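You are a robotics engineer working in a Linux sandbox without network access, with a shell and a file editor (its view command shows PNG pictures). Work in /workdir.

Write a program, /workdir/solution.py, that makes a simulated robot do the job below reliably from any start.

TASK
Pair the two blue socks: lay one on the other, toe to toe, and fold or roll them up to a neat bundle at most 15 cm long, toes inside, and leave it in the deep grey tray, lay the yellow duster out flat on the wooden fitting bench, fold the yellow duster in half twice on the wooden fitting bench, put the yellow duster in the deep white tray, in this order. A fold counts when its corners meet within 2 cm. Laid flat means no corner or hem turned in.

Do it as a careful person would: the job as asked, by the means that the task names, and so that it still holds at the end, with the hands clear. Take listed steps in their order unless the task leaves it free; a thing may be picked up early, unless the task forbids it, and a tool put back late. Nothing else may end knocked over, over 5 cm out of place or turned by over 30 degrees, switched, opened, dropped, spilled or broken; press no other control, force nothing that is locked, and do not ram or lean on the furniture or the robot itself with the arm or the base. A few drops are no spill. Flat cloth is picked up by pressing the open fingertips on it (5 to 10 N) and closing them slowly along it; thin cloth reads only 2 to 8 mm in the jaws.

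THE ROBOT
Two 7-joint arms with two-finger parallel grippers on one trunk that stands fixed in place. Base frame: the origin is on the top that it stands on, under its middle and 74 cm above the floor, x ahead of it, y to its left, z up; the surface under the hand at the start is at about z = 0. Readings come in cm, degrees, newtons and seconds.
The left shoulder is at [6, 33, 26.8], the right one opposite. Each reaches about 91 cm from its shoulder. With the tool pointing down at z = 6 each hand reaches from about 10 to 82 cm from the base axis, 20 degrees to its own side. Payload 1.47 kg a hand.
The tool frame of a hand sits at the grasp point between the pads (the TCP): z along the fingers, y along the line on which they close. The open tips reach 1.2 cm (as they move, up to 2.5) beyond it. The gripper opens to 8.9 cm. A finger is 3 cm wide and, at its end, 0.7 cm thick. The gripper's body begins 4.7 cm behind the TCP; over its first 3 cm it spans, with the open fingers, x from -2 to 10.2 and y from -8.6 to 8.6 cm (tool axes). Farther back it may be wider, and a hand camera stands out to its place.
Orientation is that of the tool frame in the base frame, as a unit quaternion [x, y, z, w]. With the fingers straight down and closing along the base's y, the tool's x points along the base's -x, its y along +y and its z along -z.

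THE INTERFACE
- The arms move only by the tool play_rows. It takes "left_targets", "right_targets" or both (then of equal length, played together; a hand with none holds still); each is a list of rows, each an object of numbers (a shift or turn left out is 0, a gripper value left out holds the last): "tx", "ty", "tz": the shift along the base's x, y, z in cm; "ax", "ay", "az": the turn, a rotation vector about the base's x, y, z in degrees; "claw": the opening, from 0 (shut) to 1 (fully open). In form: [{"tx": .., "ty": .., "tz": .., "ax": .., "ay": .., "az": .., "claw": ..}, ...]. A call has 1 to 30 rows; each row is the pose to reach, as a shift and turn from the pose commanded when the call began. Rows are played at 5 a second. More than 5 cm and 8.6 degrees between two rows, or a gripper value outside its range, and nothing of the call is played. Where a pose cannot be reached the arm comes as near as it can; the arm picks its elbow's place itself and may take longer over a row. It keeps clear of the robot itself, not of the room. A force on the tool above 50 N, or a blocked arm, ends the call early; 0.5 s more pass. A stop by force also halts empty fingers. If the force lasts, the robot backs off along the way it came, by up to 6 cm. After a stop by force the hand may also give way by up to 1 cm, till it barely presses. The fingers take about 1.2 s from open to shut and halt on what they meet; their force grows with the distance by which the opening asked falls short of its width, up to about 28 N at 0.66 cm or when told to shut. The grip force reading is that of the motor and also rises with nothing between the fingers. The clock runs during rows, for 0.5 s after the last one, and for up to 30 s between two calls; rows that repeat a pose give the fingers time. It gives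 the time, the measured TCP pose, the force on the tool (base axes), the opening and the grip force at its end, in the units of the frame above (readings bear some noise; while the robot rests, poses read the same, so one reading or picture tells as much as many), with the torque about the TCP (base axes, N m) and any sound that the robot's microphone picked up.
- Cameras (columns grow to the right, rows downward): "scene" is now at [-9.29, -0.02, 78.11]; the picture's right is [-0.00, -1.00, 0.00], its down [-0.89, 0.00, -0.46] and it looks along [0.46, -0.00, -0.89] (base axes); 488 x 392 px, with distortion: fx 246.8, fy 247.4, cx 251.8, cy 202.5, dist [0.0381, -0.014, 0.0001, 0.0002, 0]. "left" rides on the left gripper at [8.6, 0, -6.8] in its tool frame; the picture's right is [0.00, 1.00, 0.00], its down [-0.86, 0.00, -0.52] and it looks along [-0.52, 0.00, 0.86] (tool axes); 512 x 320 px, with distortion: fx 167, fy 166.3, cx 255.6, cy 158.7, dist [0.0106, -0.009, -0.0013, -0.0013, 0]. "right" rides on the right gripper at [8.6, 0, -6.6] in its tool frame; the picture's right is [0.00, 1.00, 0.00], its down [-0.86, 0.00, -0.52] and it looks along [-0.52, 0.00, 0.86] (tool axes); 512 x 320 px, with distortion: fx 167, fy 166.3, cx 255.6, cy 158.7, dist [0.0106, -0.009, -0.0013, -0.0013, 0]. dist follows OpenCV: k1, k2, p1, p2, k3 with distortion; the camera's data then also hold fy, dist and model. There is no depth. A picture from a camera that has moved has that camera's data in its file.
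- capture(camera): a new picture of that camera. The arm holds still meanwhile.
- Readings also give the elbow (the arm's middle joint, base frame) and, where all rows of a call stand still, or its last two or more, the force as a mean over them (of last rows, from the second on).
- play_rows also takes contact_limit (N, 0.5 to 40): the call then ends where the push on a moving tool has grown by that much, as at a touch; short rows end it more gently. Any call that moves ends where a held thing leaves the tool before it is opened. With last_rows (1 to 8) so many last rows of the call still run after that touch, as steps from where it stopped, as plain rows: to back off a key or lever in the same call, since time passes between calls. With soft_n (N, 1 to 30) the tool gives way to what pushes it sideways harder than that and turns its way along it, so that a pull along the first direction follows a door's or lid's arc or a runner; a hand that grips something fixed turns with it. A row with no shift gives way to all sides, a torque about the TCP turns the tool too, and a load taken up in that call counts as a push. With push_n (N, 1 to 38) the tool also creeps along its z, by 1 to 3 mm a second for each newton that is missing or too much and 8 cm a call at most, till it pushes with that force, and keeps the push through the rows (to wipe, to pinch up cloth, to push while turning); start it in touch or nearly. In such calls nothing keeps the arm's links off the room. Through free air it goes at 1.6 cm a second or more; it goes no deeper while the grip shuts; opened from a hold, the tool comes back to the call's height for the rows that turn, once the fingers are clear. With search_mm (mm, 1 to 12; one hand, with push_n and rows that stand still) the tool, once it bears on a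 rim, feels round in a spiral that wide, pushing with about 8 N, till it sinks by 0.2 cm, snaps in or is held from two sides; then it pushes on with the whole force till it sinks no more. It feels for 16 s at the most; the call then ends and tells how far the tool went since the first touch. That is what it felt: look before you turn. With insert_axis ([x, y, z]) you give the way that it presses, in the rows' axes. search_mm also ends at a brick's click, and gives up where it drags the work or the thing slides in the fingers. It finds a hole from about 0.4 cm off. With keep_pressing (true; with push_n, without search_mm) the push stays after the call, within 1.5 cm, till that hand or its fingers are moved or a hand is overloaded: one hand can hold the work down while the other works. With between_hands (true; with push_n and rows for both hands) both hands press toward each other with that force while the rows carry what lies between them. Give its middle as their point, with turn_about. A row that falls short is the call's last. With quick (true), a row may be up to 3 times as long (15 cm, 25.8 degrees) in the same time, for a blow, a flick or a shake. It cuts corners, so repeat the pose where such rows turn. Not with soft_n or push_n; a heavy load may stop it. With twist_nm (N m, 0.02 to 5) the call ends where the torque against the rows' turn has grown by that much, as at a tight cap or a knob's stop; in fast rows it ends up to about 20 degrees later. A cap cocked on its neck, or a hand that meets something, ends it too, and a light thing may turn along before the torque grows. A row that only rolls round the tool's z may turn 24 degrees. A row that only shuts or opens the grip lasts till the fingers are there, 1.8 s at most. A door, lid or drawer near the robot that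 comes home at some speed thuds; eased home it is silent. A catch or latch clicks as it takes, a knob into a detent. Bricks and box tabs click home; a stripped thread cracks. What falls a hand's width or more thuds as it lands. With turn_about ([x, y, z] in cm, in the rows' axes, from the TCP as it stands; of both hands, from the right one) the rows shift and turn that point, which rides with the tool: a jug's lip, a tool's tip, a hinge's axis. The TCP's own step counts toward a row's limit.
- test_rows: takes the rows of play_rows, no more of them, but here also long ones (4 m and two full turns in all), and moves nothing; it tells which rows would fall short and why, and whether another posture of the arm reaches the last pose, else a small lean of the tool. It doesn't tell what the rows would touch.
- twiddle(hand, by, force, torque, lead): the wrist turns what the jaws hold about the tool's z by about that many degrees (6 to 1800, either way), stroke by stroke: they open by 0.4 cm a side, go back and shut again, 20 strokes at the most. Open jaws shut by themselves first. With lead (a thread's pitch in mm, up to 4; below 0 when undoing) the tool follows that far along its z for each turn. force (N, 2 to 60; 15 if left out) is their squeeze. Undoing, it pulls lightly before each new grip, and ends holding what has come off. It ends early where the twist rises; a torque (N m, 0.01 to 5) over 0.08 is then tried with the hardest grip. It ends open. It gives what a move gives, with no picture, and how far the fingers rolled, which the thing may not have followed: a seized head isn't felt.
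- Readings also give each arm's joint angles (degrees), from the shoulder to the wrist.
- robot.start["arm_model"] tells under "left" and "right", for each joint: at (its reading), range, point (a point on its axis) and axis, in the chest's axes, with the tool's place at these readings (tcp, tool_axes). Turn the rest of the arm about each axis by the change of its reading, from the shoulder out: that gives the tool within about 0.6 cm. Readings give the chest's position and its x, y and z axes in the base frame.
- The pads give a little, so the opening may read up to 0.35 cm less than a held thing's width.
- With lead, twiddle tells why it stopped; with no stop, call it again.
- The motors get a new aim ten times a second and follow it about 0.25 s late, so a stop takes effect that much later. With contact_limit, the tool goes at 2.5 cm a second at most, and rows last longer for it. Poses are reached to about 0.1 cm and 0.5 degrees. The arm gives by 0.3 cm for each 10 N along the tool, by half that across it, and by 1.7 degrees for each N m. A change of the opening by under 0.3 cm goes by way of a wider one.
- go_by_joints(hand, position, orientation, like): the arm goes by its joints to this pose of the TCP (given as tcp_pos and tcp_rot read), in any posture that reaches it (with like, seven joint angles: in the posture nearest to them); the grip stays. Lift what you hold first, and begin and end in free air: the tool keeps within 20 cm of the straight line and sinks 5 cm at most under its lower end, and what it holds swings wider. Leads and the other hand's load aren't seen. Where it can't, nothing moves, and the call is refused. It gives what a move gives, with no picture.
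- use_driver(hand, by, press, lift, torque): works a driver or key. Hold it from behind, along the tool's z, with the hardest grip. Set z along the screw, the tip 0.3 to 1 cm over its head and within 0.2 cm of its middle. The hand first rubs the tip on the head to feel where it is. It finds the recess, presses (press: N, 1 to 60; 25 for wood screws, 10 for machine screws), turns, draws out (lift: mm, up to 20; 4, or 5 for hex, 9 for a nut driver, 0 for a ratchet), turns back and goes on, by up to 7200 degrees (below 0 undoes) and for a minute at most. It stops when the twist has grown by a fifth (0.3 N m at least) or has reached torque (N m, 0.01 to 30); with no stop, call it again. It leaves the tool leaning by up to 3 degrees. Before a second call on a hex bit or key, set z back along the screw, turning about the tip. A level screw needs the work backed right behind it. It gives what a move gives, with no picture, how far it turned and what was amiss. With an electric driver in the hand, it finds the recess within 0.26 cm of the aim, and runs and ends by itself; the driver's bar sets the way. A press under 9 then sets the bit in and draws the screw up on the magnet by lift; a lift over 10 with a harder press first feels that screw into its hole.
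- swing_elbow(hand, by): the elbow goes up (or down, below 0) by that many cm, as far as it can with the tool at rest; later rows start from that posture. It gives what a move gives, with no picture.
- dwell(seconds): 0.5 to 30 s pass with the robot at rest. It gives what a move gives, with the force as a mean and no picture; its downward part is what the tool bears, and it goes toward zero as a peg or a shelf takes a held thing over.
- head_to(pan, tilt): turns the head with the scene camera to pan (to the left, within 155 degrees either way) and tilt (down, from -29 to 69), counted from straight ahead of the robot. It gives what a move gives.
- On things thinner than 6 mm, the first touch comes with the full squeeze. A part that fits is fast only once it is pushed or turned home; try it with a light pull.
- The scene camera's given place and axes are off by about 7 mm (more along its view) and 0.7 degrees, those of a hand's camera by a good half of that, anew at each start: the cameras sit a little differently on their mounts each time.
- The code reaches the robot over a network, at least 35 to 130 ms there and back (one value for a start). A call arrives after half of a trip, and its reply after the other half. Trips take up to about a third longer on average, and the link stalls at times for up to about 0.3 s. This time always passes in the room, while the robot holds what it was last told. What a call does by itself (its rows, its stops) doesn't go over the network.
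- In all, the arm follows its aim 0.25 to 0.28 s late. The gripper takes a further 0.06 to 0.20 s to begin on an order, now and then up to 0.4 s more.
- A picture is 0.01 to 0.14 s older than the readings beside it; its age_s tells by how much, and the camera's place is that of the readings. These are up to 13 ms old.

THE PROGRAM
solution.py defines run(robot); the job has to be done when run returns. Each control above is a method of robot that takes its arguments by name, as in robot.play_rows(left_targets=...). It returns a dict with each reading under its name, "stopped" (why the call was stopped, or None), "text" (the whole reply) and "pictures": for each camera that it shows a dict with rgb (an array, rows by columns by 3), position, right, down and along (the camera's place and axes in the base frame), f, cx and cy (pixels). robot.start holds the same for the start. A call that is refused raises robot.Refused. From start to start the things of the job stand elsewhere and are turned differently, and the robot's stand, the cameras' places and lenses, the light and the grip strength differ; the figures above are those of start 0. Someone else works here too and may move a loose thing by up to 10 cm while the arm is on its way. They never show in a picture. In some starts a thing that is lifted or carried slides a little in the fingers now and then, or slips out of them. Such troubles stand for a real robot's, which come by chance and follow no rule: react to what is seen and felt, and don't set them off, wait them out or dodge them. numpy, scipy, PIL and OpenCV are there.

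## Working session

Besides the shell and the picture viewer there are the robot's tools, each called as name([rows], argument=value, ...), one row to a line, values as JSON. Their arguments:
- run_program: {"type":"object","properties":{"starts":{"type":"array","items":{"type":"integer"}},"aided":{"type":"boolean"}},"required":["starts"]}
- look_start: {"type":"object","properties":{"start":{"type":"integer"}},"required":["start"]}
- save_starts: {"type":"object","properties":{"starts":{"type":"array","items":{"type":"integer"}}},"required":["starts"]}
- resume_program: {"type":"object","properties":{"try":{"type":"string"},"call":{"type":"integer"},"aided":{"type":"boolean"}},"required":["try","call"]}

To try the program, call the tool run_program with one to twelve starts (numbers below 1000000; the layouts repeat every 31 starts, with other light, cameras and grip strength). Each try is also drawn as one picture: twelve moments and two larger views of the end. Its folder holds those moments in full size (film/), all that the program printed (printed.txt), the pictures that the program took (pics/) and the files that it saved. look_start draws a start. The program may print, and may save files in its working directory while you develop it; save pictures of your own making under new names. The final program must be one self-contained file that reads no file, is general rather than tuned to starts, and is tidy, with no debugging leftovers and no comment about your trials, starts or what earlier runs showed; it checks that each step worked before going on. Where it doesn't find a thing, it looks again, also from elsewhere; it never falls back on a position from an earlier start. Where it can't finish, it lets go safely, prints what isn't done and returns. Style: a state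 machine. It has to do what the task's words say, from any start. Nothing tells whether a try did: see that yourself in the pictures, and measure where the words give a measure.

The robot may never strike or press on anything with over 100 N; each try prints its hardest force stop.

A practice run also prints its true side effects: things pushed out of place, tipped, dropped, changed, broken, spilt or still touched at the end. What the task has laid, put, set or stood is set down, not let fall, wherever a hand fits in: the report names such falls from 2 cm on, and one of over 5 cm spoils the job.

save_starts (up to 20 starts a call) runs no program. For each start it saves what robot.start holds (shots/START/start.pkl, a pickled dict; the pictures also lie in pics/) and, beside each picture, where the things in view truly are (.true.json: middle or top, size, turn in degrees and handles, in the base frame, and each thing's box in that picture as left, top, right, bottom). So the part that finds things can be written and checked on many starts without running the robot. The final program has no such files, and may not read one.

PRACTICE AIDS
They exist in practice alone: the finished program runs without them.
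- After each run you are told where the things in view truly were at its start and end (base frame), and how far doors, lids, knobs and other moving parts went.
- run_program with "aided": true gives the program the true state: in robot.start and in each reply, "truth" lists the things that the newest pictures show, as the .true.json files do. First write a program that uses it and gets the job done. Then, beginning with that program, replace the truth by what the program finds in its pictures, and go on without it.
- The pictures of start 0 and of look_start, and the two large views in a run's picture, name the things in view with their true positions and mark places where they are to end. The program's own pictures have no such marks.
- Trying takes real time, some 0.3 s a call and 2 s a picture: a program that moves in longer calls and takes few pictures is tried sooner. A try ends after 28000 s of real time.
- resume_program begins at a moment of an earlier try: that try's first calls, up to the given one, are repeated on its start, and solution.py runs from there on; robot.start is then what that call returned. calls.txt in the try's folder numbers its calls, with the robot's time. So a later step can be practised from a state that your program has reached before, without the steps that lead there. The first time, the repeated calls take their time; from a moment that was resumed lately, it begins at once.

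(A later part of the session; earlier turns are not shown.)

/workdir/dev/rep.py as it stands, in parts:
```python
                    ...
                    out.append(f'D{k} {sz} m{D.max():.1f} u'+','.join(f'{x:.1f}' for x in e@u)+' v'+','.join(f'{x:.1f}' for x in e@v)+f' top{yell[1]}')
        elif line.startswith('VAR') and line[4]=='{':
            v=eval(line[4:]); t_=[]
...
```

run_program(starts=[0,1,4,7,8,9,11,14,15,19,20,30], aided=true)

```text
start 0: the program ran to its end; ended at 547 s after 256 calls; force stops 0; side effects: none; picture: runs/029_start0/film.png
truly, at the start (base frame, cm): blue sock middle [40.0, 58.6, 0.3], its own corners (two of the hem, then the upper outer ends) [[21.9, 63.0, 0.6], [39.4, 50.2, 0.2], [59.4, 60.1, 0.3], [55.7, 66.7, 0.6]], the middle of its top edge [37.2, 59.8, 0.2], 100% lying open; blue sock middle [40.0, 46.9, 0.3], its own corners (two of the hem, then the upper outer ends) [[21.9, 51.3, 0.6], [39.4, 38.5, 0.2], [59.4, 48.4, 0.3], [55.7, 55.0, 0.6]], the middle of its top edge [37.2, 48.1, 0.2], 100% lying open; yellow duster middle [56.2, 32.4, 1.9], its own corners [[65.4, 38.7, 1.5], [64.7, 28.0, 0.3], [45.4, 26.5, 0.5], [60.3, 42.5, 1.5]], 30% lying open; wooden fitting bench top [34.5, -0.5, 0.0], turned -90.0 degrees; deep white tray top [25.5, 9.8, 0.4], turned -34.0 degrees; deep white tray middle [25.5, 9.8, 2.3], turned -34.0 degrees; deep grey tray middle [7.2, 54.9, 2.3], turned -92.0 degrees
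truly, at the end (base frame, cm): blue sock middle [40.0, 58.6, 0.3], its own corners (two of the hem, then the upper outer ends) [[21.9, 63.0, 0.6], [39.4, 50.2, 0.2], [59.4, 60.1, 0.3], [55.7, 66.7, 0.6]], the middle of its top edge [37.2, 59.8, 0.2], 100% lying open; blue sock middle [40.0, 46.9, 0.3], its own corners (two of the hem, then the upper outer ends) [[21.9, 51.3, 0.6], [39.4, 38.5, 0.2], [59.4, 48.4, 0.3], [55.7, 55.0, 0.6]], the middle of its top edge [37.2, 48.1, 0.2], 100% lying open; yellow duster middle [30.8, -26.7, 0.6], its own corners [[41.9, -36.0, 0.4], [32.3, -10.7, 1.0], [34.9, -13.0, 0.3], [40.4, -39.4, 1.2]], 53% lying open; wooden fitting bench top [34.5, -0.5, 0.0], turned -90.0 degrees; deep white tray top [25.5, 9.8, 0.4], turned -34.0 degrees; deep white tray middle [25.5, 9.8, 2.3], turned -34.0 degrees

start 1: the program ran to its end; ended at 648 s after 324 calls; force stops 1, the hardest at 50 N; side effects: none; picture: runs/029_start1/film.png
truly, at the start (base frame, cm): deep grey tray top [11.0, 69.5, 0.4], turned -88.0 degrees; blue sock middle [40.0, 78.6, 0.3], its own corners (two of the hem, then the upper outer ends) [[21.9, 83.0, 0.6], [39.4, 70.2, 0.2], [59.4, 80.1, 0.3], [55.7, 86.7, 0.6]], the middle of its top edge [37.2, 79.8, 0.2], 100% lying open; blue sock middle [40.0, 66.9, 0.3], its own corners (two of the hem, then the upper outer ends) [[21.9, 71.3, 0.6], [39.4, 58.5, 0.2], [59.4, 68.4, 0.3], [55.7, 75.0, 0.6]], the middle of its top edge [37.2, 68.1, 0.2], 100% lying open; yellow duster middle [56.2, 52.4, 1.9], its own corners [[65.4, 58.7, 1.5], [64.7, 48.0, 0.3], [45.4, 46.5, 0.5], [60.3, 62.5, 1.5]], 30% lying open; wooden fitting bench top [34.5, 19.5, 0.0], turned -90.0 degrees;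 deep white tray top [30.2, 33.6, 0.4], turned 82.0 degrees; deep white tray middle [30.2, 33.6, 2.3], turned 82.0 degrees
truly, at the end (base frame, cm): blue sock middle [40.0, 78.6, 0.3], its own corners (two of the hem, then the upper outer ends) [[21.9, 83.0, 0.6], [39.4, 70.2, 0.2], [59.4, 80.1, 0.3], [55.7, 86.7, 0.6]], the middle of its top edge [37.2, 79.8, 0.2], 100% lying open; blue sock middle [40.0, 66.9, 0.3], its own corners (two of the hem, then the upper outer ends) [[21.9, 71.3, 0.6], [39.4, 58.5, 0.2], [59.4, 68.4, 0.3], [55.7, 75.0, 0.6]], the middle of its top edge [37.2, 68.1, 0.2], 100% lying open; yellow duster middle [30.3, 33.5, 1.8], its own corners [[37.7, 39.7, 0.7], [37.1, 40.5, 1.2], [37.5, 41.0, 1.7], [35.6, 30.2, 3.2]], 26% lying open; wooden fitting bench top [34.5, 19.5, 0.0], turned -90.0 degrees; deep white tray top [30.2, 33.6, 0.4], turned 82.0 degrees; deep white tray middle [30.2, 33.6, 2.3], turned 82.0 degrees; deep grey tray middle [11.0, 69.5, 2.3], turned -88.0 degrees

start 4: the program ran to its end; ended at 533 s after 248 calls; force stops 0; side effects: none; picture: runs/029_start4/film.png
truly, at the start (base frame, cm): blue sock middle [40.0, 58.6, 0.3], its own corners (two of the hem, then the upper outer ends) [[21.9, 63.0, 0.6], [39.4, 50.2, 0.2], [59.4, 60.1, 0.3], [55.7, 66.7, 0.6]], the middle of its top edge [37.2, 59.8, 0.2], 100% lying open; blue sock middle [40.0, 46.9, 0.3], its own corners (two of the hem, then the upper outer ends) [[21.9, 51.3, 0.6], [39.4, 38.5, 0.2], [59.4, 48.4, 0.3], [55.7, 55.0, 0.6]], the middle of its top edge [37.2, 48.1, 0.2], 100% lying open; yellow duster middle [56.2, 32.4, 1.9], its own corners [[65.4, 38.7, 1.5], [64.7, 28.0, 0.3], [45.4, 26.5, 0.5], [60.3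, 42.5, 1.5]], 30% lying open; wooden fitting bench top [34.5, -0.5, 0.0], turned -90.0 degrees; deep white tray top [21.3, 16.4, 0.4], turned 8.0 degrees; deep white tray middle [21.3, 16.4, 2.3], turned 8.0 degrees; deep grey tray middle [7.8, 52.7, 2.3], turned -171.0 degrees
truly, at the end (base frame, cm): blue sock middle [40.0, 58.6, 0.3], its own corners (two of the hem, then the upper outer ends) [[21.9, 63.0, 0.6], [39.4, 50.2, 0.2], [59.4, 60.1, 0.3], [55.7, 66.7, 0.6]], the middle of its top edge [37.2, 59.8, 0.2], 100% lying open; blue sock middle [40.0, 46.9, 0.3], its own corners (two of the hem, then the upper outer ends) [[21.9, 51.3, 0.6], [39.4, 38.5, 0.2], [59.4, 48.4, 0.3], [55.7, 55.0, 0.6]], the middle of its top edge [37.2, 48.1, 0.2], 100% lying open; yellow duster middle [55.9, -17.0, 0.6], its own corners [[51.2, -3.3, 1.3], [50.9, -30.3, 1.4], [47.0, -30.5, 0.5], [47.2, -3.7, 0.3]], 56% lying open; wooden fitting bench top [34.5, -0.5, 0.0], turned -90.0 degrees; deep white tray top [21.3, 16.4, 0.4], turned 8.0 degrees

start 7: the program ran to its end; ended at 520 s after 266 calls; force stops 0; side effects: none; picture: runs/029_start7/film.png
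truly, at the start (base frame, cm): blue sock middle [40.0, 58.6, 0.3], its own corners (two of the hem, then the upper outer ends) [[21.9, 63.0, 0.6], [39.4, 50.2, 0.2], [59.4, 60.1, 0.3], [55.7, 66.7, 0.6]], the middle of its top edge [37.2, 59.8, 0.2], 100% lying open; blue sock middle [40.0, 46.9, 0.3], its own corners (two of the hem, then the upper outer ends) [[21.9, 51.3, 0.6], [39.4, 38.5, 0.2], [59.4, 48.4, 0.3], [55.7, 55.0, 0.6]], the middle of its top edge [37.2, 48.1, 0.2], 100% lying open; yellow duster middle [56.2, 32.4, 1.9], its own corners [[65.4, 38.7, 1.5], [64.7, 28.0, 0.3], [45.4, 26.5, 0.5], [60.3, 42.5, 1.5]], 30% lying open; wooden fitting bench top [34.5, -0.5, 0.0], turned -90.0 degrees; deep white tray top [16.5, 13.0, 0.4], turned 88.0 degrees; deep grey tray middle [11.6, 51.8, 2.3], turned -89.0 degrees; deep white tray middle [16.5, 13.0, 2.3], turned 88.0 degrees
truly, at the end (base frame, cm): blue sock middle [40.0, 58.6, 0.3], its own corners (two of the hem, then the upper outer ends) [[21.9, 63.0, 0.6], [39.4, 50.2, 0.2], [59.4, 60.1, 0.3], [55.7, 66.7, 0.6]], the middle of its top edge [37.2, 59.8, 0.2], 100% lying open; blue sock middle [40.0, 46.9, 0.3], its own corners (two of the hem, then the upper outer ends) [[21.9, 51.3, 0.6], [39.4, 38.5, 0.2], [59.4, 48.4, 0.3], [55.7, 55.0, 0.6]], the middle of its top edge [37.2, 48.1, 0.2], 100% lying open; yellow duster middle [53.5, -16.1, 0.6], its own corners [[58.6, -1.6, 0.9], [62.2, -28.7, 1.6], [61.2, -28.8, 0.5], [59.1, -2.6, 0.3]], 51% lying open; wooden fitting bench top [34.5, -0.5, 0.0], turned -90.0 degrees; deep white tray top [16.5, 13.0, 0.4], turned 88.0 degrees

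start 8: the program ran to its end; ended at 527 s after 247 calls; force stops 0; side effects: none; picture: runs/029_start8/film.png
truly, at the start (base frame, cm): blue sock middle [40.0, 58.7, 0.3], its own corners (two of the hem, then the upper outer ends) [[21.9, 63.0, 0.6], [39.3, 50.2, 0.2], [59.4, 60.1, 0.3], [55.6, 66.7, 0.6]], the middle of its top edge [37.2, 59.8, 0.2], 100% lying open; blue sock middle [40.0, 47.0, 0.3], its own corners (two of the hem, then the upper outer ends) [[21.9, 51.3, 0.6], [39.3, 38.5, 0.2], [59.4, 48.4, 0.3], [55.6, 55.0, 0.6]], the middle of its top edge [37.2, 48.1, 0.2], 100% lying open; yellow duster middle [56.2, 32.5, 1.9], its own corners [[65.4, 38.7, 1.5], [64.6, 28.0, 0.3], [45.4, 26.5, 0.5], [60.3, 42.5, 1.5]], 30% lying open; wooden fitting bench top [34.5, -0.5, 0.0], turned -90.0 degrees; deep white tray top [23.6, 15.4, 0.4], turned -98.0 degrees; deep white tray middle [23.6, 15.4, 2.3], turned -98.0 degrees; deep grey tray middle [9.8, 53.5, 2.3], turned -98.0 degrees
truly, at the end (base frame, cm): blue sock middle [40.0, 58.7, 0.3], its own corners (two of the hem, then the upper outer ends) [[21.9, 63.0, 0.6], [39.3, 50.2, 0.2], [59.4, 60.1, 0.3], [55.6, 66.7, 0.6]], the middle of its top edge [37.2, 59.8, 0.2], 100% lying open; blue sock middle [40.0, 47.0, 0.3], its own corners (two of the hem, then the upper outer ends) [[21.9, 51.3, 0.6], [39.3, 38.5, 0.2], [59.4, 48.4, 0.3], [55.6, 55.0, 0.6]], the middle of its top edge [37.2, 48.1, 0.2], 100% lying open; yellow duster middle [35.9, -20.9, 1.1], its own corners [[26.2, -4.9, 1.7], [49.0, -18.7, 0.7], [29.2, -39.3, 0.3], [32.0, -25.2, 0.3]], 46% lying open; wooden fitting bench top [34.5, -0.5, 0.0], turned -90.0 degrees; deep white tray top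 [23.6, 15.4, 0.4], turned -98.0 degrees; deep white tray middle [23.6, 15.4, 2.3], turned -98.0 degrees

start 9: the program ran to its end; ended at 543 s after 256 calls; force stops 0; side effects: none; picture: runs/029_start9/film.png
truly, at the start (base frame, cm): blue sock middle [40.0, 58.7, 0.3], its own corners (two of the hem, then the upper outer ends) [[21.9, 63.0, 0.6], [39.3, 50.2, 0.2], [59.4, 60.1, 0.3], [55.6, 66.7, 0.6]], the middle of its top edge [37.2, 59.8, 0.2], 100% lying open; blue sock middle [40.0, 47.0, 0.3], its own corners (two of the hem, then the upper outer ends) [[21.9, 51.3, 0.6], [39.3, 38.5, 0.2], [59.4, 48.4, 0.3], [55.6, 55.0, 0.6]], the middle of its top edge [37.2, 48.1, 0.2], 100% lying open; yellow duster middle [56.2, 32.5, 1.9], its own corners [[65.4, 38.7, 1.5], [64.6, 28.0, 0.3], [45.4, 26.5, 0.5], [60.3, 42.5, 1.5]], 30% lying open; wooden fitting bench top [34.5, -0.5, 0.0], turned -90.0 degrees; deep white tray top [24.0, 18.1, 0.4], turned -77.0 degrees; deep white tray middle [24.0, 18.1, 2.3], turned -77.0 degrees; deep grey tray middle [8.5, 52.5, 2.3], turned -78.0 degrees
truly, at the end (base frame, cm): blue sock middle [40.0, 58.7, 0.3], its own corners (two of the hem, then the upper outer ends) [[21.9, 63.0, 0.6], [39.3, 50.2, 0.2], [59.4, 60.1, 0.3], [55.6, 66.7, 0.6]], the middle of its top edge [37.2, 59.8, 0.2], 100% lying open; blue sock middle [40.0, 47.0, 0.3], its own corners (two of the hem, then the upper outer ends) [[21.9, 51.3, 0.6], [39.3, 38.5, 0.2], [59.4, 48.4, 0.3], [55.6, 55.0, 0.6]], the middle of its top edge [37.2, 48.1, 0.2], 100% lying open; yellow duster middle [53.5, -10.8, 0.6], its own corners [[47.3, 4.2, 0.3], [48.1, -22.9, 0.7], [51.2, -27.7, 0.3], [41.4, -2.3, 0.3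]], 57% lying open; wooden fitting bench top [34.5, -0.5, 0.0], turned -90.0 degrees; deep white tray top [24.0, 18.1, 0.4], turned -77.0 degrees; deep white tray middle [24.0, 18.1, 2.3], turned -77.0 degrees

start 11: the program ran to its end; ended at 559 s after 276 calls; force stops 0; side effects: none; picture: runs/029_start11/film.png
truly, at the start (base frame, cm): blue sock middle [40.0, 58.7, 0.3], its own corners (two of the hem, then the upper outer ends) [[21.9, 63.0, 0.6], [39.3, 50.2, 0.2], [59.4, 60.1, 0.3], [55.6, 66.7, 0.6]], the middle of its top edge [37.2, 59.8, 0.2], 100% lying open; blue sock middle [40.0, 47.0, 0.3], its own corners (two of the hem, then the upper outer ends) [[21.9, 51.3, 0.6], [39.3, 38.5, 0.2], [59.4, 48.4, 0.3], [55.6, 55.0, 0.6]], the middle of its top edge [37.2, 48.1, 0.2], 100% lying open; yellow duster middle [56.2, 32.5, 1.9], its own corners [[65.4, 38.7, 1.5], [64.6, 28.0, 0.3], [45.4, 26.5, 0.5], [60.3, 42.5, 1.5]], 30% lying open; wooden fitting bench top [34.5, -0.5, 0.0], turned -90.0 degrees; deep white tray top [22.3, 17.4, 0.4], turned -98.0 degrees; deep white tray middle [22.3, 17.4, 2.3], turned -98.0 degrees; deep grey tray middle [8.3, 51.4, 2.3], turned -90.0 degrees
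truly, at the end (base frame, cm): deep grey tray top [8.3, 51.4, 0.4], turned -90.0 degrees; blue sock middle [40.0, 58.7, 0.3], its own corners (two of the hem, then the upper outer ends) [[21.9, 63.0, 0.6], [39.3, 50.2, 0.2], [59.4, 60.1, 0.3], [55.6, 66.7, 0.6]], the middle of its top edge [37.2, 59.8, 0.2], 100% lying open; blue sock middle [40.0, 47.0, 0.3], its own corners (two of the hem, then the upper outer ends) [[21.9, 51.3, 0.6], [39.3, 38.5, 0.2], [59.4, 48.4, 0.3], [55.6, 55.0, 0.6]], the middle of its top edge [37.2, 48.1, 0.2], 100% lying open; yellow duster middle [45.5, -21.7, 0.8], its own corners [[47.6, -6.3, 0.8], [49.6, -6.4, 0.3], [54.5, -35.4, 0.3], [53.4, -34.8, 1.1]], 50% lying open; wooden fitting bench top [34.5, -0.5, 0.0], turned -90.0 degrees; deep white tray top [22.3, 17.4, 0.4], turned -98.0 degrees; deep grey tray middle [8.3, 51.4, 2.3], turned -90.0 degrees; deep white tray middle [22.3, 17.4, 2.3], turned -98.0 degrees

start 14: the program ran to its end; ended at 556 s after 281 calls; force stops 0; side effects: none; picture: runs/029_start14/film.png
truly, at the start (base frame, cm): blue sock middle [40.0, 78.6, 0.3], its own corners (two of the hem, then the upper outer ends) [[21.9, 83.0, 0.6], [39.4, 70.2, 0.2], [59.4, 80.1, 0.3], [55.7, 86.7, 0.6]], the middle of its top edge [37.2, 79.8, 0.2], 100% lying open; blue sock middle [40.0, 66.9, 0.3], its own corners (two of the hem, then the upper outer ends) [[21.9, 71.3, 0.6], [39.4, 58.5, 0.2], [59.4, 68.4, 0.3], [55.7, 75.0, 0.6]], the middle of its top edge [37.2, 68.1, 0.2], 100% lying open; yellow duster middle [56.2, 52.4, 1.9], its own corners [[65.4, 58.7, 1.5], [64.7, 48.0, 0.3], [45.4, 46.5, 0.5], [60.3, 62.5, 1.5]], 30% lying open; wooden fitting bench top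 [34.5, 19.5, 0.0], turned -90.0 degrees; deep white tray top [26.2, 43.5, 0.4], turned -78.0 degrees; deep white tray middle [26.2, 43.5, 2.3], turned -78.0 degrees
truly, at the end (base frame, cm): blue sock middle [40.0, 78.6, 0.3], its own corners (two of the hem, then the upper outer ends) [[21.9, 83.0, 0.6], [39.4, 70.2, 0.2], [59.4, 80.1, 0.3], [55.7, 86.7, 0.6]], the middle of its top edge [37.2, 79.8, 0.2], 100% lying open; blue sock middle [40.0, 66.9, 0.3], its own corners (two of the hem, then the upper outer ends) [[21.9, 71.3, 0.6], [39.4, 58.5, 0.2], [59.4, 68.4, 0.3], [55.7, 75.0, 0.6]], the middle of its top edge [37.2, 68.1, 0.2], 100% lying open; yellow duster middle [60.0, 13.0, 0.9], its own corners [[66.3, 26.6, 0.8], [66.5, -0.2, 0.3], [64.9, -0.2, 0.3], [66.2, 26.0, 0.3]], 46% lying open; wooden fitting bench top [34.5, 19.5, 0.0], turned -90.0 degrees; deep white tray middle [26.2, 43.5, 2.3], turned -78.0 degrees; deep grey tray middle [8.4, 72.0, 2.3], turned -92.0 degrees

start 15: the program ran to its end; ended at 532 s after 271 calls; force stops 0; side effects: none; picture: runs/029_start15/film.png
truly, at the start (base frame, cm): blue sock middle [40.0, 58.6, 0.3], its own corners (two of the hem, then the upper outer ends) [[21.9, 63.0, 0.6], [39.4, 50.2, 0.2], [59.4, 60.1, 0.3], [55.7, 66.7, 0.6]], the middle of its top edge [37.2, 59.8, 0.2], 100% lying open; blue sock middle [40.0, 46.9, 0.3], its own corners (two of the hem, then the upper outer ends) [[21.9, 51.3, 0.6], [39.4, 38.5, 0.2], [59.4, 48.4, 0.3], [55.7, 55.0, 0.6]], the middle of its top edge [37.2, 48.1, 0.2], 100% lying open; yellow duster middle [56.2, 32.4, 1.9], its own corners [[65.4, 38.7, 1.5], [64.7, 28.0, 0.3], [45.4, 26.5, 0.5], [60.3, 42.5, 1.5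]], 30% lying open; wooden fitting bench top [34.5, -0.5, 0.0], turned -90.0 degrees; deep white tray top [28.8, 19.9, 0.4], turned -138.0 degrees; deep white tray middle [28.8, 19.9, 2.3], turned -138.0 degrees; deep grey tray middle [8.9, 53.7, 2.3], turned -94.0 degrees
truly, at the end (base frame, cm): blue sock middle [40.0, 58.6, 0.3], its own corners (two of the hem, then the upper outer ends) [[21.9, 63.0, 0.6], [39.4, 50.2, 0.2], [59.4, 60.1, 0.3], [55.7, 66.7, 0.6]], the middle of its top edge [37.2, 59.8, 0.2], 100% lying open; blue sock middle [40.0, 46.9, 0.3], its own corners (two of the hem, then the upper outer ends) [[21.9, 51.3, 0.6], [39.4, 38.5, 0.2], [59.4, 48.4, 0.3], [55.7, 55.0, 0.6]], the middle of its top edge [37.2, 48.1, 0.2], 100% lying open; yellow duster middle [46.1, -2.7, 1.9], its own corners [[46.3, 5.6, 0.3], [47.6, 7.1, 1.3], [36.6, 2.0, 0.5], [35.5, 0.3, 0.3]], 26% lying open; wooden fitting bench top [34.5, -0.5, 0.0], turned -90.0 degrees; deep white tray top [29.0, 21.1, 0.4], turned -136.0 degrees; deep grey tray middle [8.9, 53.7, 2.3], turned -94.0 degrees; deep white tray middle [29.0, 21.1, 2.3], turned -136.0 degrees

start 19: the program ran to its end; ended at 667 s after 339 calls; force stops 1, the hardest at 53 N; side effects: none; picture: runs/029_start19/film.png
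truly, at the start (base frame, cm): blue sock middle [40.0, 58.7, 0.3], its own corners (two of the hem, then the upper outer ends) [[21.9, 63.0, 0.6], [39.3, 50.2, 0.2], [59.4, 60.1, 0.3], [55.6, 66.7, 0.6]], the middle of its top edge [37.2, 59.8, 0.2], 100% lying open; blue sock middle [40.0, 47.0, 0.3], its own corners (two of the hem, then the upper outer ends) [[21.9, 51.3, 0.6], [39.3, 38.5, 0.2], [59.4, 48.4, 0.3], [55.6, 55.0, 0.6]], the middle of its top edge [37.2, 48.1, 0.2], 100% lying open; yellow duster middle [56.2, 32.5, 1.9], its own corners [[65.4, 38.7, 1.5], [64.6, 28.0, 0.3], [45.4, 26.5, 0.5], [60.3, 42.5, 1.5]], 30% lying open; wooden fitting bench top [34.5, -0.5, 0.0], turned -90.0 degrees; deep white tray top [30.3, 21.4, 0.4], turned -123.0 degrees; deep white tray middle [30.3, 21.4, 2.3], turned -123.0 degrees; deep grey tray middle [6.7, 53.6, 2.3], turned -86.0 degrees
truly, at the end (base frame, cm): blue sock middle [40.0, 58.7, 0.3], its own corners (two of the hem, then the upper outer ends) [[21.9, 63.0, 0.6], [39.3, 50.2, 0.2], [59.4, 60.1, 0.3], [55.6, 66.7, 0.6]], the middle of its top edge [37.2, 59.8, 0.2], 100% lying open; blue sock middle [40.0, 47.0, 0.3], its own corners (two of the hem, then the upper outer ends) [[21.9, 51.3, 0.6], [39.3, 38.5, 0.2], [59.4, 48.4, 0.3], [55.6, 55.0, 0.6]], the middle of its top edge [37.2, 48.1, 0.2], 100% lying open; yellow duster middle [31.3, 21.0, 1.7], its own corners [[39.0, 25.5, 2.5], [40.6, 22.3, 0.7], [40.9, 23.6, 1.3], [40.6, 23.8, 1.9]], 26% lying open; wooden fitting bench top [34.5, -0.5, 0.0], turned -90.0 degrees; deep white tray top [30.3, 21.4, 0.4], turned -123.0 degrees; deep white tray middle [30.3, 21.4, 2.3], turned -123.0 degrees

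start 20: the program ran to its end; ended at 523 s after 245 calls; force stops 0; side effects: none; picture: runs/029_start20/film.png
truly, at the start (base frame, cm): blue sock middle [40.0, 58.7, 0.3], its own corners (two of the hem, then the upper outer ends) [[21.9, 63.0, 0.6], [39.3, 50.2, 0.2], [59.4, 60.1, 0.3], [55.6, 66.7, 0.6]], the middle of its top edge [37.2, 59.8, 0.2], 100% lying open; blue sock middle [40.0, 47.0, 0.3], its own corners (two of the hem, then the upper outer ends) [[21.9, 51.3, 0.6], [39.3, 38.5, 0.2], [59.4, 48.4, 0.3], [55.6, 55.0, 0.6]], the middle of its top edge [37.2, 48.1, 0.2], 100% lying open; yellow duster middle [56.2, 32.5, 1.9], its own corners [[65.4, 38.7, 1.5], [64.6, 28.0, 0.3], [45.4, 26.5, 0.5], [60.3, 42.5, 1.5]], 30% lying open; wooden fitting bench top [34.5, -0.5, 0.0], turned -90.0 degrees; deep white tray top [18.0, 14.5, 0.4], turned 97.0 degrees; deep white tray middle [18.0, 14.5, 2.3], turned 97.0 degrees; deep grey tray middle [7.3, 52.1, 2.3], turned -81.0 degrees
truly, at the end (base frame, cm): deep grey tray top [7.3, 52.1, 0.4], turned -81.0 degrees; blue sock middle [40.0, 58.7, 0.3], its own corners (two of the hem, then the upper outer ends) [[21.9, 63.0, 0.6], [39.3, 50.2, 0.2], [59.4, 60.1, 0.3], [55.6, 66.7, 0.6]], the middle of its top edge [37.2, 59.8, 0.2], 100% lying open; blue sock middle [40.0, 47.0, 0.3], its own corners (two of the hem, then the upper outer ends) [[21.9, 51.3, 0.6], [39.3, 38.5, 0.2], [59.4, 48.4, 0.3], [55.6, 55.0, 0.6]], the middle of its top edge [37.2, 48.1, 0.2], 100% lying open; yellow duster middle [55.4, -16.8, 0.6], its own corners [[51.1, -2.6, 1.3], [49.8, -29.4, 1.4], [46.9, -30.8, 0.4], [46.9, -3.7, 0.3]], 55% lying open; wooden fitting bench top [34.5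, -0.5, 0.0], turned -90.0 degrees; deep white tray top [18.0, 14.5, 0.4], turned 97.0 degrees

start 30: the program ran to its end; ended at 590 s after 311 calls; force stops 0; side effects: none; picture: runs/029_start30/film.png
truly, at the start (base frame, cm): deep grey tray top [3.0, 64.0, 0.4], turned -98.0 degrees; blue sock middle [35.0, 73.7, 0.3], its own corners (two of the hem, then the upper outer ends) [[16.9, 78.0, 0.6], [34.3, 65.2, 0.2], [54.4, 75.1, 0.3], [50.6, 81.7, 0.6]], the middle of its top edge [32.2, 74.8, 0.2], 100% lying open; blue sock middle [35.0, 62.0, 0.3], its own corners (two of the hem, then the upper outer ends) [[16.9, 66.3, 0.6], [34.3, 53.5, 0.2], [54.4, 63.4, 0.3], [50.6, 70.0, 0.6]], the middle of its top edge [32.2, 63.1, 0.2], 100% lying open; yellow duster middle [51.2, 47.5, 1.9], its own corners [[60.4, 53.7, 1.5], [59.6, 43.0, 0.3], [40.4, 41.5, 0.5], [55.3, 57.5, 1.5]], 30% lying open; wooden fitting bench top [29.5, 14.5, 0.0], turned -90.0 degrees; deep white tray top [29.1, 25.0, 0.4], turned -172.0 degrees; deep white tray middle [29.1, 25.0, 2.3], turned -172.0 degrees
truly, at the end (base frame, cm): deep grey tray top [3.0, 64.0, 0.4], turned -98.0 degrees; blue sock middle [35.0, 73.7, 0.3], its own corners (two of the hem, then the upper outer ends) [[16.9, 78.0, 0.6], [34.3, 65.2, 0.2], [54.4, 75.1, 0.3], [50.6, 81.7, 0.6]], the middle of its top edge [32.2, 74.8, 0.2], 100% lying open; blue sock middle [35.0, 62.0, 0.3], its own corners (two of the hem, then the upper outer ends) [[16.9, 66.3, 0.6], [34.3, 53.5, 0.2], [54.4, 63.4, 0.3], [50.6, 70.0, 0.6]], the middle of its top edge [32.2, 63.1, 0.2], 100% lying open; yellow duster middle [53.0, -16.9, 0.9], its own corners [[58.8, -3.0, 0.5], [59.2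, -29.6, 0.7], [56.9, -29.9, 0.3], [59.4, -3.7, 0.3]], 46% lying open; wooden fitting bench top [29.5, 14.5, 0.0], turned -90.0 degrees; deep white tray top [29.1, 25.0, 0.4], turned -172.0 degrees; deep grey tray middle [3.0, 64.0, 2.3], turned -98.0 degrees; deep white tray middle [29.1, 25.0, 2.3], turned -172.0 degrees
```

```bash
cd /workdir; sed -i "s/elif line.startswith('VAR') and line\[4\]=='{':/elif line.startswith('VAR ') and line[4]=='{':/" dev/rep.py; ONLY=d NOVAR=1 python dev/rep.py 029 | sed -E 's/ [0-9]{3}:[0-9.x]+ m/ m/g; s/D0 //g' | cut -c1-800; grep -h -E "^(PROBE|OFFS)" runs/029*/log.txt
```

```text
0 (L0,547.2s) 0.3 | 0.59 | 1.0 809:29.9x27.8 | D1 m0.8,1.0 | 0.52 | 0.51 | 0.51 | 0.48 | 0.5 | 0.5 | 0.51 | 0.53 | 0.51 | 0.51
1 (L1,648.2s) 0.3 | 0.55 | 0.92 764:29.3x27.6 | 1.0 815:30.0x27.9 | D1 m0.9,1.0 | 0.49 | 0.49 | 0.49 | 0.52 | !spread_duster: stopped in row 11 (right hand): the arm was blocked (forearm o | 0.31 | 0.36 | 0.49 | 1.0 816:29.9x28.0 | !fold_in_half: stopped in row 9 (right hand): the force on the tool passed it | !fold_in_half: stopped in row 9 (right hand): the force on the tool passed it | D1 m27.2,27.5 | D1 m0.9,1.3 | D2 m1.7 u0.9,1.4,0.7 v0.5,0.9,-0.1 top4.1 | D2 m1.9 u1.0,1.6,0.8 v0.5,1.0,0.4 top3.8 | D3 m10.8 u0.8,1.1,-9.7 v-0.6,-0.6,-1.0 top5.8
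4 (L4,532.7s) 0.3 | 0.58 | 1.0 811:30.0x27.8 | D1 m1.0,1.3 | 0.51 | 0.48 | 0.48 | 0.51 | 0.54 | 0.57 | 0.56 | 0.56 | 0.56
7 (L7,520.2s) 0.3 | 0.59 | 1.0 817:30.0x27.9 | D1 m0.6,0.8 | 0.51 | 0.47 | 0.47 | 0.5 | 1.0 809:30.0x28.0 | D1 m0.6,0.7 | 0.5 | 0.5 | 0.5 | 0.51 | 0.51
8 (L8,527.2s) 0.3 | 0.62 | 1.0 816:30.0x27.9 | D1 m0.4,0.7 | 0.5 | 0.48 | 0.48 | 0.51 | 0.51 | 0.52 | 0.51 | 0.54 | 0.56
9 (L9,542.5s) 0.3 | 0.58 | 1.0 818:30.2x27.9 | D1 m1.4,1.7 | 0.51 | 0.48 | 0.48 | 0.51 | 0.52 | 0.53 | 0.55 | 0.55 | 0.54
11 (L11,559.3s) 0.3 | 0.59 | 0.49 | 0.94 773:29.8x28.1 | 1.0 820:29.9x27.9 | D1 m1.4,1.5 | 0.51 | 0.49 | 0.49 | 0.48 | 0.8 | 1.0 822:29.9x28.1 | D1 m1.2,1.3 | 0.5 | 0.5
14 (L14,555.7s) 0.3 | 0.58 | 0.93 749:29.2x27.7 | 1.0 811:29.6x27.9 | D1 m0.2,0.6 | 0.49 | 0.49 | 0.49 | 0.5 | 0.52 | 0.55 | 0.99 805:29.4x27.8 | D1 m0.2,0.9 | 0.45 | 0.46
15 (L15,532.3s) 0.3 | !drag_duster: the left hand holds nothing | 0.35 | 0.83 | 0.85 | 1.0 823:30.1x27.8 | D1 m0.5,0.7 | 0.48 | 0.48 | 0.48 | 0.49 | 1.0 813:29.9x28.2 | D1 m1.3,1.7 | 0.51 | 0.48 | 0.48
19 (L19,667.3s) 0.3 | 0.6 | 1.0 816:30.1x27.8 | !fold_in_half: stopped in row 11 (right hand): the force on the tool passed i | !fold_in_half: stopped in row 11 (right hand): the force on the tool passed i | D1 m27.0,27.8 | D1 m0.6,1.2 | 0.51 | 0.51 | 0.51 | 0.52 | 0.51 | 0.54 | 0.57 | 0.59 | 1.0 819:29.9x27.9 | D1 m0.8,1.3 | D2 m1.8 u0.3,0.4,-1.0 v1.1,0.3,-0.2 top3.9 | D2 m1.3 u0.4,0.7,-0.6 v1.1,0.7,0.6 top3.8 | D3 m3.4 u-0.5,-0.8,-2.9 v1.4,1.3,1.8 top4.3
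20 (L20,522.5s) 0.3 | !drag_duster: stopped in row 3 (left hand): the held thing left the tool; th | 0.34 | 0.58 | 0.69 | 1.0 814:29.8x28.1 | D1 m1.0,1.1 | 0.51 | 0.5 | 0.5 | 0.52 | 0.54 | 0.55 | 0.56 | 0.55
30 (L30,590.0s) 0.3 | 0.55 | 1.0 797:29.5x27.9 | D1 m0.8,1.0 | 0.48 | 0.47 | 0.47 | 0.51 | 0.52 | !spread_duster: stopped in row 1 (right hand): the arm was blocked; the comman | 0.35 | 0.47 | 0.53 | 0.91 741:29.4x28.2 | 1.0 820:29.7x28.1 | D1 m0.7,0.9 | 0.5 | 0.46
OFFS [[1.4, 0.9], [0.6, 0.4], [-0.0, 0.0], [0.7, 1.0]]
PROBE lean 0 [(1.0, 0.54, 1.6), (1.4, 0.74, 2.1), (1.8, 1.03, 2.7), (2.4, 1.18, 3.2)] after [[1.5, 0.9], [0.6, 0.4], [-0.1, -0.0], [0.7, 0.5]]
OFFS [[1.1, 0.0], [0.3, 0.6], [0.0, 0.6], [10.8, 1.0]]
PROBE lean 28 [(1.4, 1.46, 2.1), (2.0, 1.61, 1.8)] after [[1.1, 0.0], [0.4, 0.7], [-0.1, 0.3], [10.8, 1.0]]
OFFS [[1.3, 1.3], [0.4, 1.1], [0.0, -0.0], [-0.0, 0.8]]
PROBE lean 0 [(1.0, 0.63, 2.0), (1.4, 0.71, 2.3), (1.8, 1.0, 2.2), (2.4, 1.23, 2.0)] after [[1.2, 0.7], [0.6, 1.3], [0.1, 0.2], [-0.1, 0.6]]
OFFS [[2.9, 0.0], [-0.0, 1.8], [0.5, 0.4], [0.8, 0.5]]
PROBE lean 28 [(1.4, 1.41, 3.1), (2.0, 1.5, 1.7)] after [[3.0, -0.2], [-0.0, 1.8], [0.4, 0.5], [0.8, 0.5]]
```

```bash
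cd /workdir; python dev/t_f1.py 029 | sed -E "s/grip\([^)]*\) //g; s/end\([^)]*\) //g; s/[{}' ]*FLAT[':{ ]*/ /; s/'//g; s/short: [0-9.]*, //" | sort -k20 | cut -c1-200; grep -H "^TEST" runs/029*/log.txt | sed -E "s/runs.029_start//; s/.log.txt:TEST//; s/[{}']//g; s/: /=/g"
```

```text
 [ 3.13  0.61 -3.93  0.1   3.88 -0.15  0.12] [0.58 0.16 0.59 0.26 0.75 0.55 0.83]
[ 0.76  0.2  -0.64  0.06  1.    0.65 -0.02]
grip w end fixed flap err errv
029:7 29  | w0.86 fixed(-0.0,-0.3) flap( 4.0,-1.0) err(-0.2,-0.6) | w0.60 fixed( 0.1,-0.1) flap( 4.0,-1.3) err(-0.2, 0.8) bite: 4.5, press: 0.5, sink: 0.1}}
029:1 28  | w0.43 fixed( 0.4,-0.0) flap( 3.5,-1.1) err( 0.4,-0.8) | w0.55 fixed( 0.0, 0.0) flap( 3.9,-0.7) err( 0.6, 1.1) bite: 3.5, press: 0.3, sink: 0.3}}
029:15 27  | w0.44 fixed( 0.4, 0.1) flap( 3.7,-0.7) err(-0.2,-0.4) | w0.55 fixed( 0.2,-0.0) flap( 3.2,-1.1) err(-0.4, 0.6) bite: 3.5, press: 0.3, sink: 0.05}}
029:15 27  | w0.67 fixed( 0.1, 0.1) flap( 2.6,-1.0) err(-0.9,-0.9) | w0.58 fixed(-0.3,-0.1) flap( 3.7,-0.7) err( 0.6, 1.6) bite: 3.5, press: 0.3, sink: 0.05}}
029:20 29  | w0.62 fixed( 0.3,-0.1) flap( 2.9,-0.7) err(-0.9,-0.5) | w0.61 fixed( 0.2, 0.0) flap( 2.7,-1.1) err(-0.7, 0.8) bite: 3.5, press: 0.3, sink: 0.3}}
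029:9 29  | w0.60 fixed( 0.5,-0.1) flap( 2.9,-1.1) err(-0.4,-1.4) | w0.40 fixed( 0.1,-0.1) flap( 3.2,-0.8) err( 0.3, 1.6) bite: 3.5, press: 0.3, sink: 0.3}}
029:30 29  | w0.46 fixed( 0.5, 0.0) flap( 3.4,-0.8) err(-0.6,-0.7) | w0.68 fixed( 0.1,-0.0) flap( 3.1,-1.3) err(-0.5, 0.5) bite: 3.5, press: 0.5, sink: 0.1}}
029:7 30  | w0.50 fixed( 0.7,-0.2) flap( 4.6,-1.1) err( 0.4,-0.4) | w0.81 fixed(-0.2, 0.1) flap( 3.1,-1.1) err(-0.1, 0.7) bite: 3.5, press: 0.5, sink: 0.1}}
029:0 29  | w0.78 fixed( 0.0,-0.2) flap( 4.8,-1.2) err( 0.6, 0.9) | w0.52 fixed( 0.4,-0.1) flap( 4.7,-1.1) err(-0.2,-0.7) bite: 4.5, press: 0.3, sink: 0.3}}
029:8 29  | w0.60 fixed( 0.1,-0.2) flap( 4.2,-1.1) err(-0.2,-0.7) | w0.79 fixed( 0.1, 0.0) flap( 4.6,-1.4) err(-0.2, 0.4) bite: 4.5, press: 0.3, sink: 0.3}}
029:19 29  | w0.46 fixed(-0.3,-0.0) flap( 5.1,-1.1) err( 0.8, 1.0) | w0.49 fixed(-0.4, 0.1) flap( 5.2,-0.6) err( 0.7,-0.3) bite: 4.5, press: 0.5, sink: 0.1}}
029:14 29  | w0.80 fixed( 0.3, 0.0) flap( 4.8,-1.3) err( 0.2,-0.1) | w0.72 fixed( 0.5,-0.3) flap( 5.3,-1.0) err( 0.9,-0.1) bite: 4.5, press: 0.3, sink: 0.05}}
029:4 29  | w0.66 fixed( 0.0, 0.0) flap( 4.0,-1.1) err(-0.8,-0.6) | w0.65 fixed( 0.0, 0.0) flap( 3.9,-1.3) err(-0.7, 1.1) bite: 4.5, press: 0.3, sink: 0.05}}
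029:14 29  | w0.62 fixed( 0.1,-0.1) flap( 4.4,-1.1) err(-0.1, 0.2) | w0.63 fixed( 0.1,-0.1) flap( 4.8,-0.6) err( 0.6, 0.0) bite: 4.5, press: 0.3, sink: 0.3}}
029:11 27  | w0.64 fixed( 0.0, 0.0) flap( 3.5,-1.1) err(-1.2,-0.5) | w0.67 fixed( 0.0, 0.0) flap( 3.8,-0.9) err(-0.9, 0.9) bite: 4.5, press: 0.5, sink: 0.1}}
029:30 29  | w0.83 fixed( 0.4,-0.1) flap( 4.0,-1.1) err(-0.2,-0.8) | w1.17 fixed( 0.0, 0.0) flap( 4.2,-1.1) err( 0.3, 1.0) bite: 4.5, press: 0.5, sink: 0.1}}
029:1 0  | w0.51 fixed( nan, 0.1) flap( nan,-0.7) err( nan, 0.0) | w0.58 fixed( nan, 0.1) flap( nan,-0.6) err( nan, 0.0) bite: 3.5, press: 0.5, sink: 0.1}}
029:19 0  | w0.49 fixed( nan, 0.0) flap( nan,-0.9) err( nan, 0.0) | w0.67 fixed( nan, 0.3) flap( nan,-0.2) err( nan, 0.0) bite: 4.5, press: 0.5, sink: 0.1}}
029:11 29  | w0.43 fixed(-0.1,-0.1) flap( 4.6,-1.0) err( 0.4, 1.4) | w0.69 fixed( 0.5,-0.1) flap( 4.7,-1.2) err(-0.6,-1.4) bite: 4.5, press: 0.3, sink: 0.05}}
029:19 29  | w0.43 fixed(-0.2,-0.4) flap( 2.8,-1.0) err(-0.5,-0.3) | w0.45 fixed(-0.2,-0.1) flap( 2.9,-1.1) err(-0.6, 1.1) bite: 3.5, press: 0.3, sink: 0.05}}
029:1 27  | w0.45 fixed(-0.2,-0.1) flap( 3.2,-1.0) err(-0.5, 0.9) | w0.41 fixed(-0.2,-0.1) flap( 3.4,-1.2) err(-0.7,-0.5) bite: 3.5, press: 0.5, sink: 0.1}}
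0 bite=7.5, press=0.65, sink=0.65, aside=-2, pace=0.5 w 1.2 L4-L3 [-0.9, -0.6] [0.0, -1.6] [-0.6, -0.2]
0 bite=6, press=0.65, sink=0.08, aside=-2, pace=0.25 w 0.98 L4-L3 [0.6, 0.2] [0.6, 0.3] [0.9, 0.1]
0 bite=6, press=0.35, sink=0.35, aside=0, pace=0.25 w 0.89 L4-L3 [-0.6, -0.2] [0.1, -1.5] [-0.5, -0.1]
0 bite=7.5, press=0.35, sink=0.08, aside=0, pace=0.5 w 1.2 L4-L3 [0.8, 0.1] [0.2, 0.1] [1.2, -0.1]
1 bite=6, press=0.65, sink=0.08, aside=-2, pace=0.5 w 0.88 L4-L3 [-0.9, 0.5] [-0.7, -0.6] [-0.8, -0.3]
1 bite=6, press=0.65, sink=0.08, aside=0, pace=0.5 w 1.04 L4-L3 [0.5, 0.6] [-0.1, 0.2] [0.8, 1.2]
1 bite=7.5, press=0.65, sink=0.08, aside=-2, pace=0.5 w 1.11 L4-L3 [-0.9, -0.1] [-0.9, -2.1] [-0.9, -0.6]
1 bite=6, press=0.35, sink=0.08, aside=0, pace=0.25 w 1.09 L4-L3 [0.8, 1.1] [-0.1, 0.6] [0.9, 1.1]
11 bite=6, press=0.35, sink=0.08, aside=-2, pace=0.25 w 1.3 L4-L3 [-1.3, -0.4] [-0.6, -2.8] [-1.2, -0.9]
11 bite=7.5, press=0.35, sink=0.35, aside=-2, pace=0.25 w 0.96 L4-L3 [1.4, 0.5] [1.1, 1.0] [1.5, -0.1]
11 bite=6, press=0.35, sink=0.35, aside=-2, pace=0.5 w 1.65 L4-L3 [-1.3, -0.9] [-0.4, -2.3] [-1.0, -1.6]
11 bite=6, press=0.35, sink=0.08, aside=-2, pace=0.5 w 0.83 L4-L3 [1.5, -0.1] [1.3, 0.0] [1.4, -0.8]
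11 bite=7.5, press=0.65, sink=0.08, aside=-2, pace=0.25 w 1.17 L4-L3 [-0.9, 0.9] [-0.6, -0.7] [-0.5, 1.0]
11 bite=7.5, press=0.65, sink=0.65, aside=-2, pace=0.25 w 1.23 L4-L3 [0.4, 1.2] [-0.6, -0.1] [0.4, 2.0]
11 bite=6, press=0.65, sink=0.65, aside=0, pace=0.25 w 1.16 L4-L3 [-0.8, 1.1] [-1.5, -0.6] [-0.9, 1.0]
11 bite=7.5, press=0.65, sink=0.65, aside=0, pace=0.5 w 1.12 L4-L3 [0.6, 2.1] [-1.1, 1.3] [0.5, 2.0]
14 bite=7.5, press=0.65, sink=0.65, aside=-2, pace=0.5 w 0.86 L4-L3 [-0.2, 0.1] [-0.2, 0.2] [-0.1, 0.3]
14 bite=6, press=0.35, sink=0.35, aside=-2, pace=0.25 w 1.08 L4-L3 [0.1, -0.6] [0.3, -0.9] [0.1, -0.8]
14 bite=7.5, press=0.65, sink=0.08, aside=-2, pace=0.5 w 1.11 L4-L3 [-0.1, 0.2] [-0.2, 0.1] [0.0, 0.4]
14 bite=6, press=0.35, sink=0.08, aside=0, pace=0.5 w 1.12 L4-L3 [0.1, -0.8] [0.7, -1.0] [0.4, -0.6]
14 bite=7.5, press=0.65, sink=0.65, aside=0, pace=0.25 w 1.08 L4-L3 [0.1, -0.2] [0.7, -0.1] [0.2, -0.7]
14 bite=7.5, press=0.35, sink=0.35, aside=-2, pace=0.5 w 1.0 L4-L3 [0.1, -0.9] [-0.5, -1.6] [0.0, -0.5]
14 bite=6, press=0.35, sink=0.35, aside=0, pace=0.25 w 1.34 L4-L3 [0.1, -0.8] [1.0, 0.6] [0.6, -0.1]
14 bite=6, press=0.65, sink=0.65, aside=-2, pace=0.5 w 1.19 L4-L3 [-0.1, -0.6] [0.1, -1.0] [0.1, -1.6]
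15 bite=7.5, press=0.35, sink=0.35, aside=0, pace=0.25 w 1.0 L4-L3 [-0.6, 0.4] [-0.3, -0.5] [-0.3, 0.3]
15 bite=6, press=0.65, sink=0.08, aside=-2, pace=0.5 w 1.09 L4-L3 [0.5, 0.2] [0.2, 0.1] [-0.3, -0.5]
15 bite=6, press=0.65, sink=0.08, aside=0, pace=0.5 w 0.92 L4-L3 [-0.3, 0.3] [0.4, 0.1] [0.1, 0.1]
15 bite=6, press=0.35, sink=0.08, aside=0, pace=0.5 w 1.08 L4-L3 [-0.0, -0.1] [-0.2, -1.2] [-0.1, -1.4]
15 bite=6, press=0.35, sink=0.35, aside=-2, pace=0.25 w 0.92 L4-L3 [-1.6, -0.6] [-1.0, -1.6] [-1.3, -0.6]
15 bite=6, press=0.65, sink=0.08, aside=-2, pace=0.25 w 1.01 L4-L3 [0.8, 1.0] [0.4, 1.3] [1.1, 1.2]
15 bite=7.5, press=0.65, sink=0.08, aside=-2, pace=0.5 w 1.2 L4-L3 [-1.3, -0.6] [-0.5, -1.6] [-1.1, -0.4]
15 bite=7.5, press=0.65, sink=0.08, aside=-2, pace=0.25 w 1.11 L4-L3 [0.9, 1.2] [0.2, 1.0] [0.5, 1.5]
19 bite=7.5, press=0.35, sink=0.08, aside=-2, pace=0.5 w 1.28 L4-L3 [-1.1, 0.6] [-0.7, -0.1] [-0.7, 0.7]
19 bite=7.5, press=0.35, sink=0.08, aside=-2, pace=0.25 w 1.07 L4-L3 [0.3, 0.4] [0.2, 0.4] [0.6, 0.9]
19 bite=7.5, press=0.65, sink=0.65, aside=-2, pace=0.25 w 1.24 L4-L3 [-0.7, 0.7] [-0.7, 0.1] [-0.6, 0.8]
19 bite=7.5, press=0.35, sink=0.35, aside=-2, pace=0.5 w 1.19 L4-L3 [0.6, 0.9] [-0.2, 1.1] [0.6, 0.9]
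20 bite=7.5, press=0.35, sink=0.08, aside=-2, pace=0.5 w 1.14 L4-L3 [-0.8, 0.7] [-0.6, -0.3] [-0.7, 0.9]
20 bite=6, press=0.35, sink=0.35, aside=0, pace=0.5 w 1.12 L4-L3 [0.5, 0.8] [0.3, 0.2] [0.8, 0.3]
20 bite=6, press=0.35, sink=0.35, aside=0, pace=0.5 w 0.89 L4-L3 [-0.7, 0.9] [-0.2, 0.3] [-0.5, 0.3]
20 bite=6, press=0.65, sink=0.08, aside=0, pace=0.25 w 1.26 L4-L3 [0.8, 0.3] [0.3, 0.7] [0.9, 0.5]
30 bite=7.5, press=0.35, sink=0.35, aside=0, pace=0.25 w 0.82 L4-L3 [-1.0, -0.2] [-0.0, -2.2] [-0.6, -1.7]
30 bite=6, press=0.65, sink=0.08, aside=0, pace=0.5 w 1.22 L4-L3 [0.7, 0.3] [0.6, 0.4] [0.8, -0.2]
30 bite=7.5, press=0.35, sink=0.08, aside=0, pace=0.5 w 1.0 L4-L3 [-0.6, -1.8] [0.6, -0.4] [-0.6, -0.8]
30 bite=6, press=0.65, sink=0.65, aside=0, pace=0.5 w 0.96 L4-L3 [0.8, -0.2] [0.6, 0.3] [1.3, 0.6]
30 bite=6, press=0.65, sink=0.65, aside=-2, pace=0.25 w 0.78 L4-L3 [-0.5, 0.5] [-0.5, -0.4] [-0.6, -0.2]
30 bite=6, press=0.65, sink=0.08, aside=0, pace=0.25 w 1.07 L4-L3 [0.7, 0.7] [0.2, 0.5] [0.8, 0.3]
30 bite=7.5, press=0.35, sink=0.35, aside=0, pace=0.25 w 1.15 L4-L3 [-0.5, -0.2] [0.2, -1.0] [-0.4, -2.4]
30 bite=6, press=0.65, sink=0.65, aside=0, pace=0.5 w 1.33 L4-L3 [0.7, 0.2] [0.1, 0.7] [0.7, 0.6]
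4 bite=7.5, press=0.65, sink=0.08, aside=0, pace=0.5 w 1.44 L4-L3 [-1.0, 0.7] [-0.2, -0.6] [-0.4, 0.4]
4 bite=7.5, press=0.35, sink=0.08, aside=-2, pace=0.25 w 1.6 L4-L3 [0.6, 0.8] [0.3, 0.7] [0.8, 1.0]
4 bite=7.5, press=0.65, sink=0.65, aside=0, pace=0.25 w 1.13 L4-L3 [-0.3, 0.4] [0.1, 0.6] [-0.4, -0.1]
4 bite=7.5, press=0.35, sink=0.08, aside=0, pace=0.25 w 1.25 L4-L3 [0.7, 1.1] [0.0, 1.0] [0.8, 0.8]
7 bite=6, press=0.65, sink=0.08, aside=0, pace=0.25 w 1.47 L4-L3 [-0.8, 0.2] [-0.7, -0.4] [-0.5, -0.0]
7 bite=6, press=0.35, sink=0.08, aside=-2, pace=0.5 w 1.11 L4-L3 [0.6, 0.3] [0.6, 0.3] [0.8, 0.2]
7 bite=7.5, press=0.35, sink=0.08, aside=0, pace=0.25 w 1.13 L4-L3 [-0.6, 0.1] [-0.1, -0.8] [-0.1, -1.9]
7 bite=7.5, press=0.35, sink=0.35, aside=0, pace=0.5 w 1.06 L4-L3 [0.8, 0.2] [0.3, -0.6] [1.0, 0.3]
7 bite=7.5, press=0.35, sink=0.35, aside=-2, pace=0.5 w 1.39 L4-L3 [-0.7, 0.1] [-0.3, -0.7] [-0.5, 0.4]
7 bite=7.5, press=0.35, sink=0.35, aside=0, pace=0.5 w 1.2 L4-L3 [0.3, -0.3] [0.8, 0.0] [0.9, 0.0]
7 bite=6, press=0.35, sink=0.35, aside=0, pace=0.25 w 1.14 L4-L3 [-0.5, 0.3] [-0.2, -0.4] [-0.1, 0.3]
7 bite=6, press=0.35, sink=0.35, aside=-2, pace=0.5 w 1.32 L4-L3 [0.9, 0.0] [0.7, 0.6] [0.5, 0.5]
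8 bite=6, press=0.35, sink=0.08, aside=-2, pace=0.25 w 1.15 L4-L3 [-0.4, 0.2] [-0.5, -0.4] [-0.4, -0.0]
8 bite=7.5, press=0.35, sink=0.35, aside=0, pace=0.5 w 1.19 L4-L3 [0.7, 0.2] [0.5, 0.3] [0.9, 0.2]
8 bite=7.5, press=0.35, sink=0.35, aside=-2, pace=0.25 w 1.09 L4-L3 [-0.4, 0.1] [-0.5, -0.5] [-0.2, -0.7]
8 bite=7.5, press=0.35, sink=0.08, aside=0, pace=0.25 w 1.09 L4-L3 [1.0, 0.3] [0.5, 0.6] [1.1, 0.6]
9 bite=6, press=0.65, sink=0.65, aside=-2, pace=0.25 w 1.01 L4-L3 [-1.6, -0.3] [-0.6, -2.3] [-1.4, -1.2]
9 bite=6, press=0.65, sink=0.65, aside=0, pace=0.25 w 1.02 L4-L3 [1.4, 0.4] [0.8, 1.1] [1.5, 0.4]
9 bite=7.5, press=0.35, sink=0.35, aside=-2, pace=0.25 w 1.26 L4-L3 [-1.4, -1.1] [-0.4, -2.2] [-0.9, -2.5]
9 bite=7.5, press=0.65, sink=0.08, aside=-2, pace=0.25 w 1.1 L4-L3 [1.5, 0.4] [0.9, 1.1] [1.6, 0.7]/workdir/dev/t_f1.py:22: RuntimeWarning: invalid value encountered in divide
  u=(prev[j]-prev[i])[:2]; L=N(u); u/=L; v=(prev[o]-prev[i])[:2]; v/=N(v); f=lambda a:'(%4.1f,%4.1f)'%(a[:2]@u,a[:2]@v)
```

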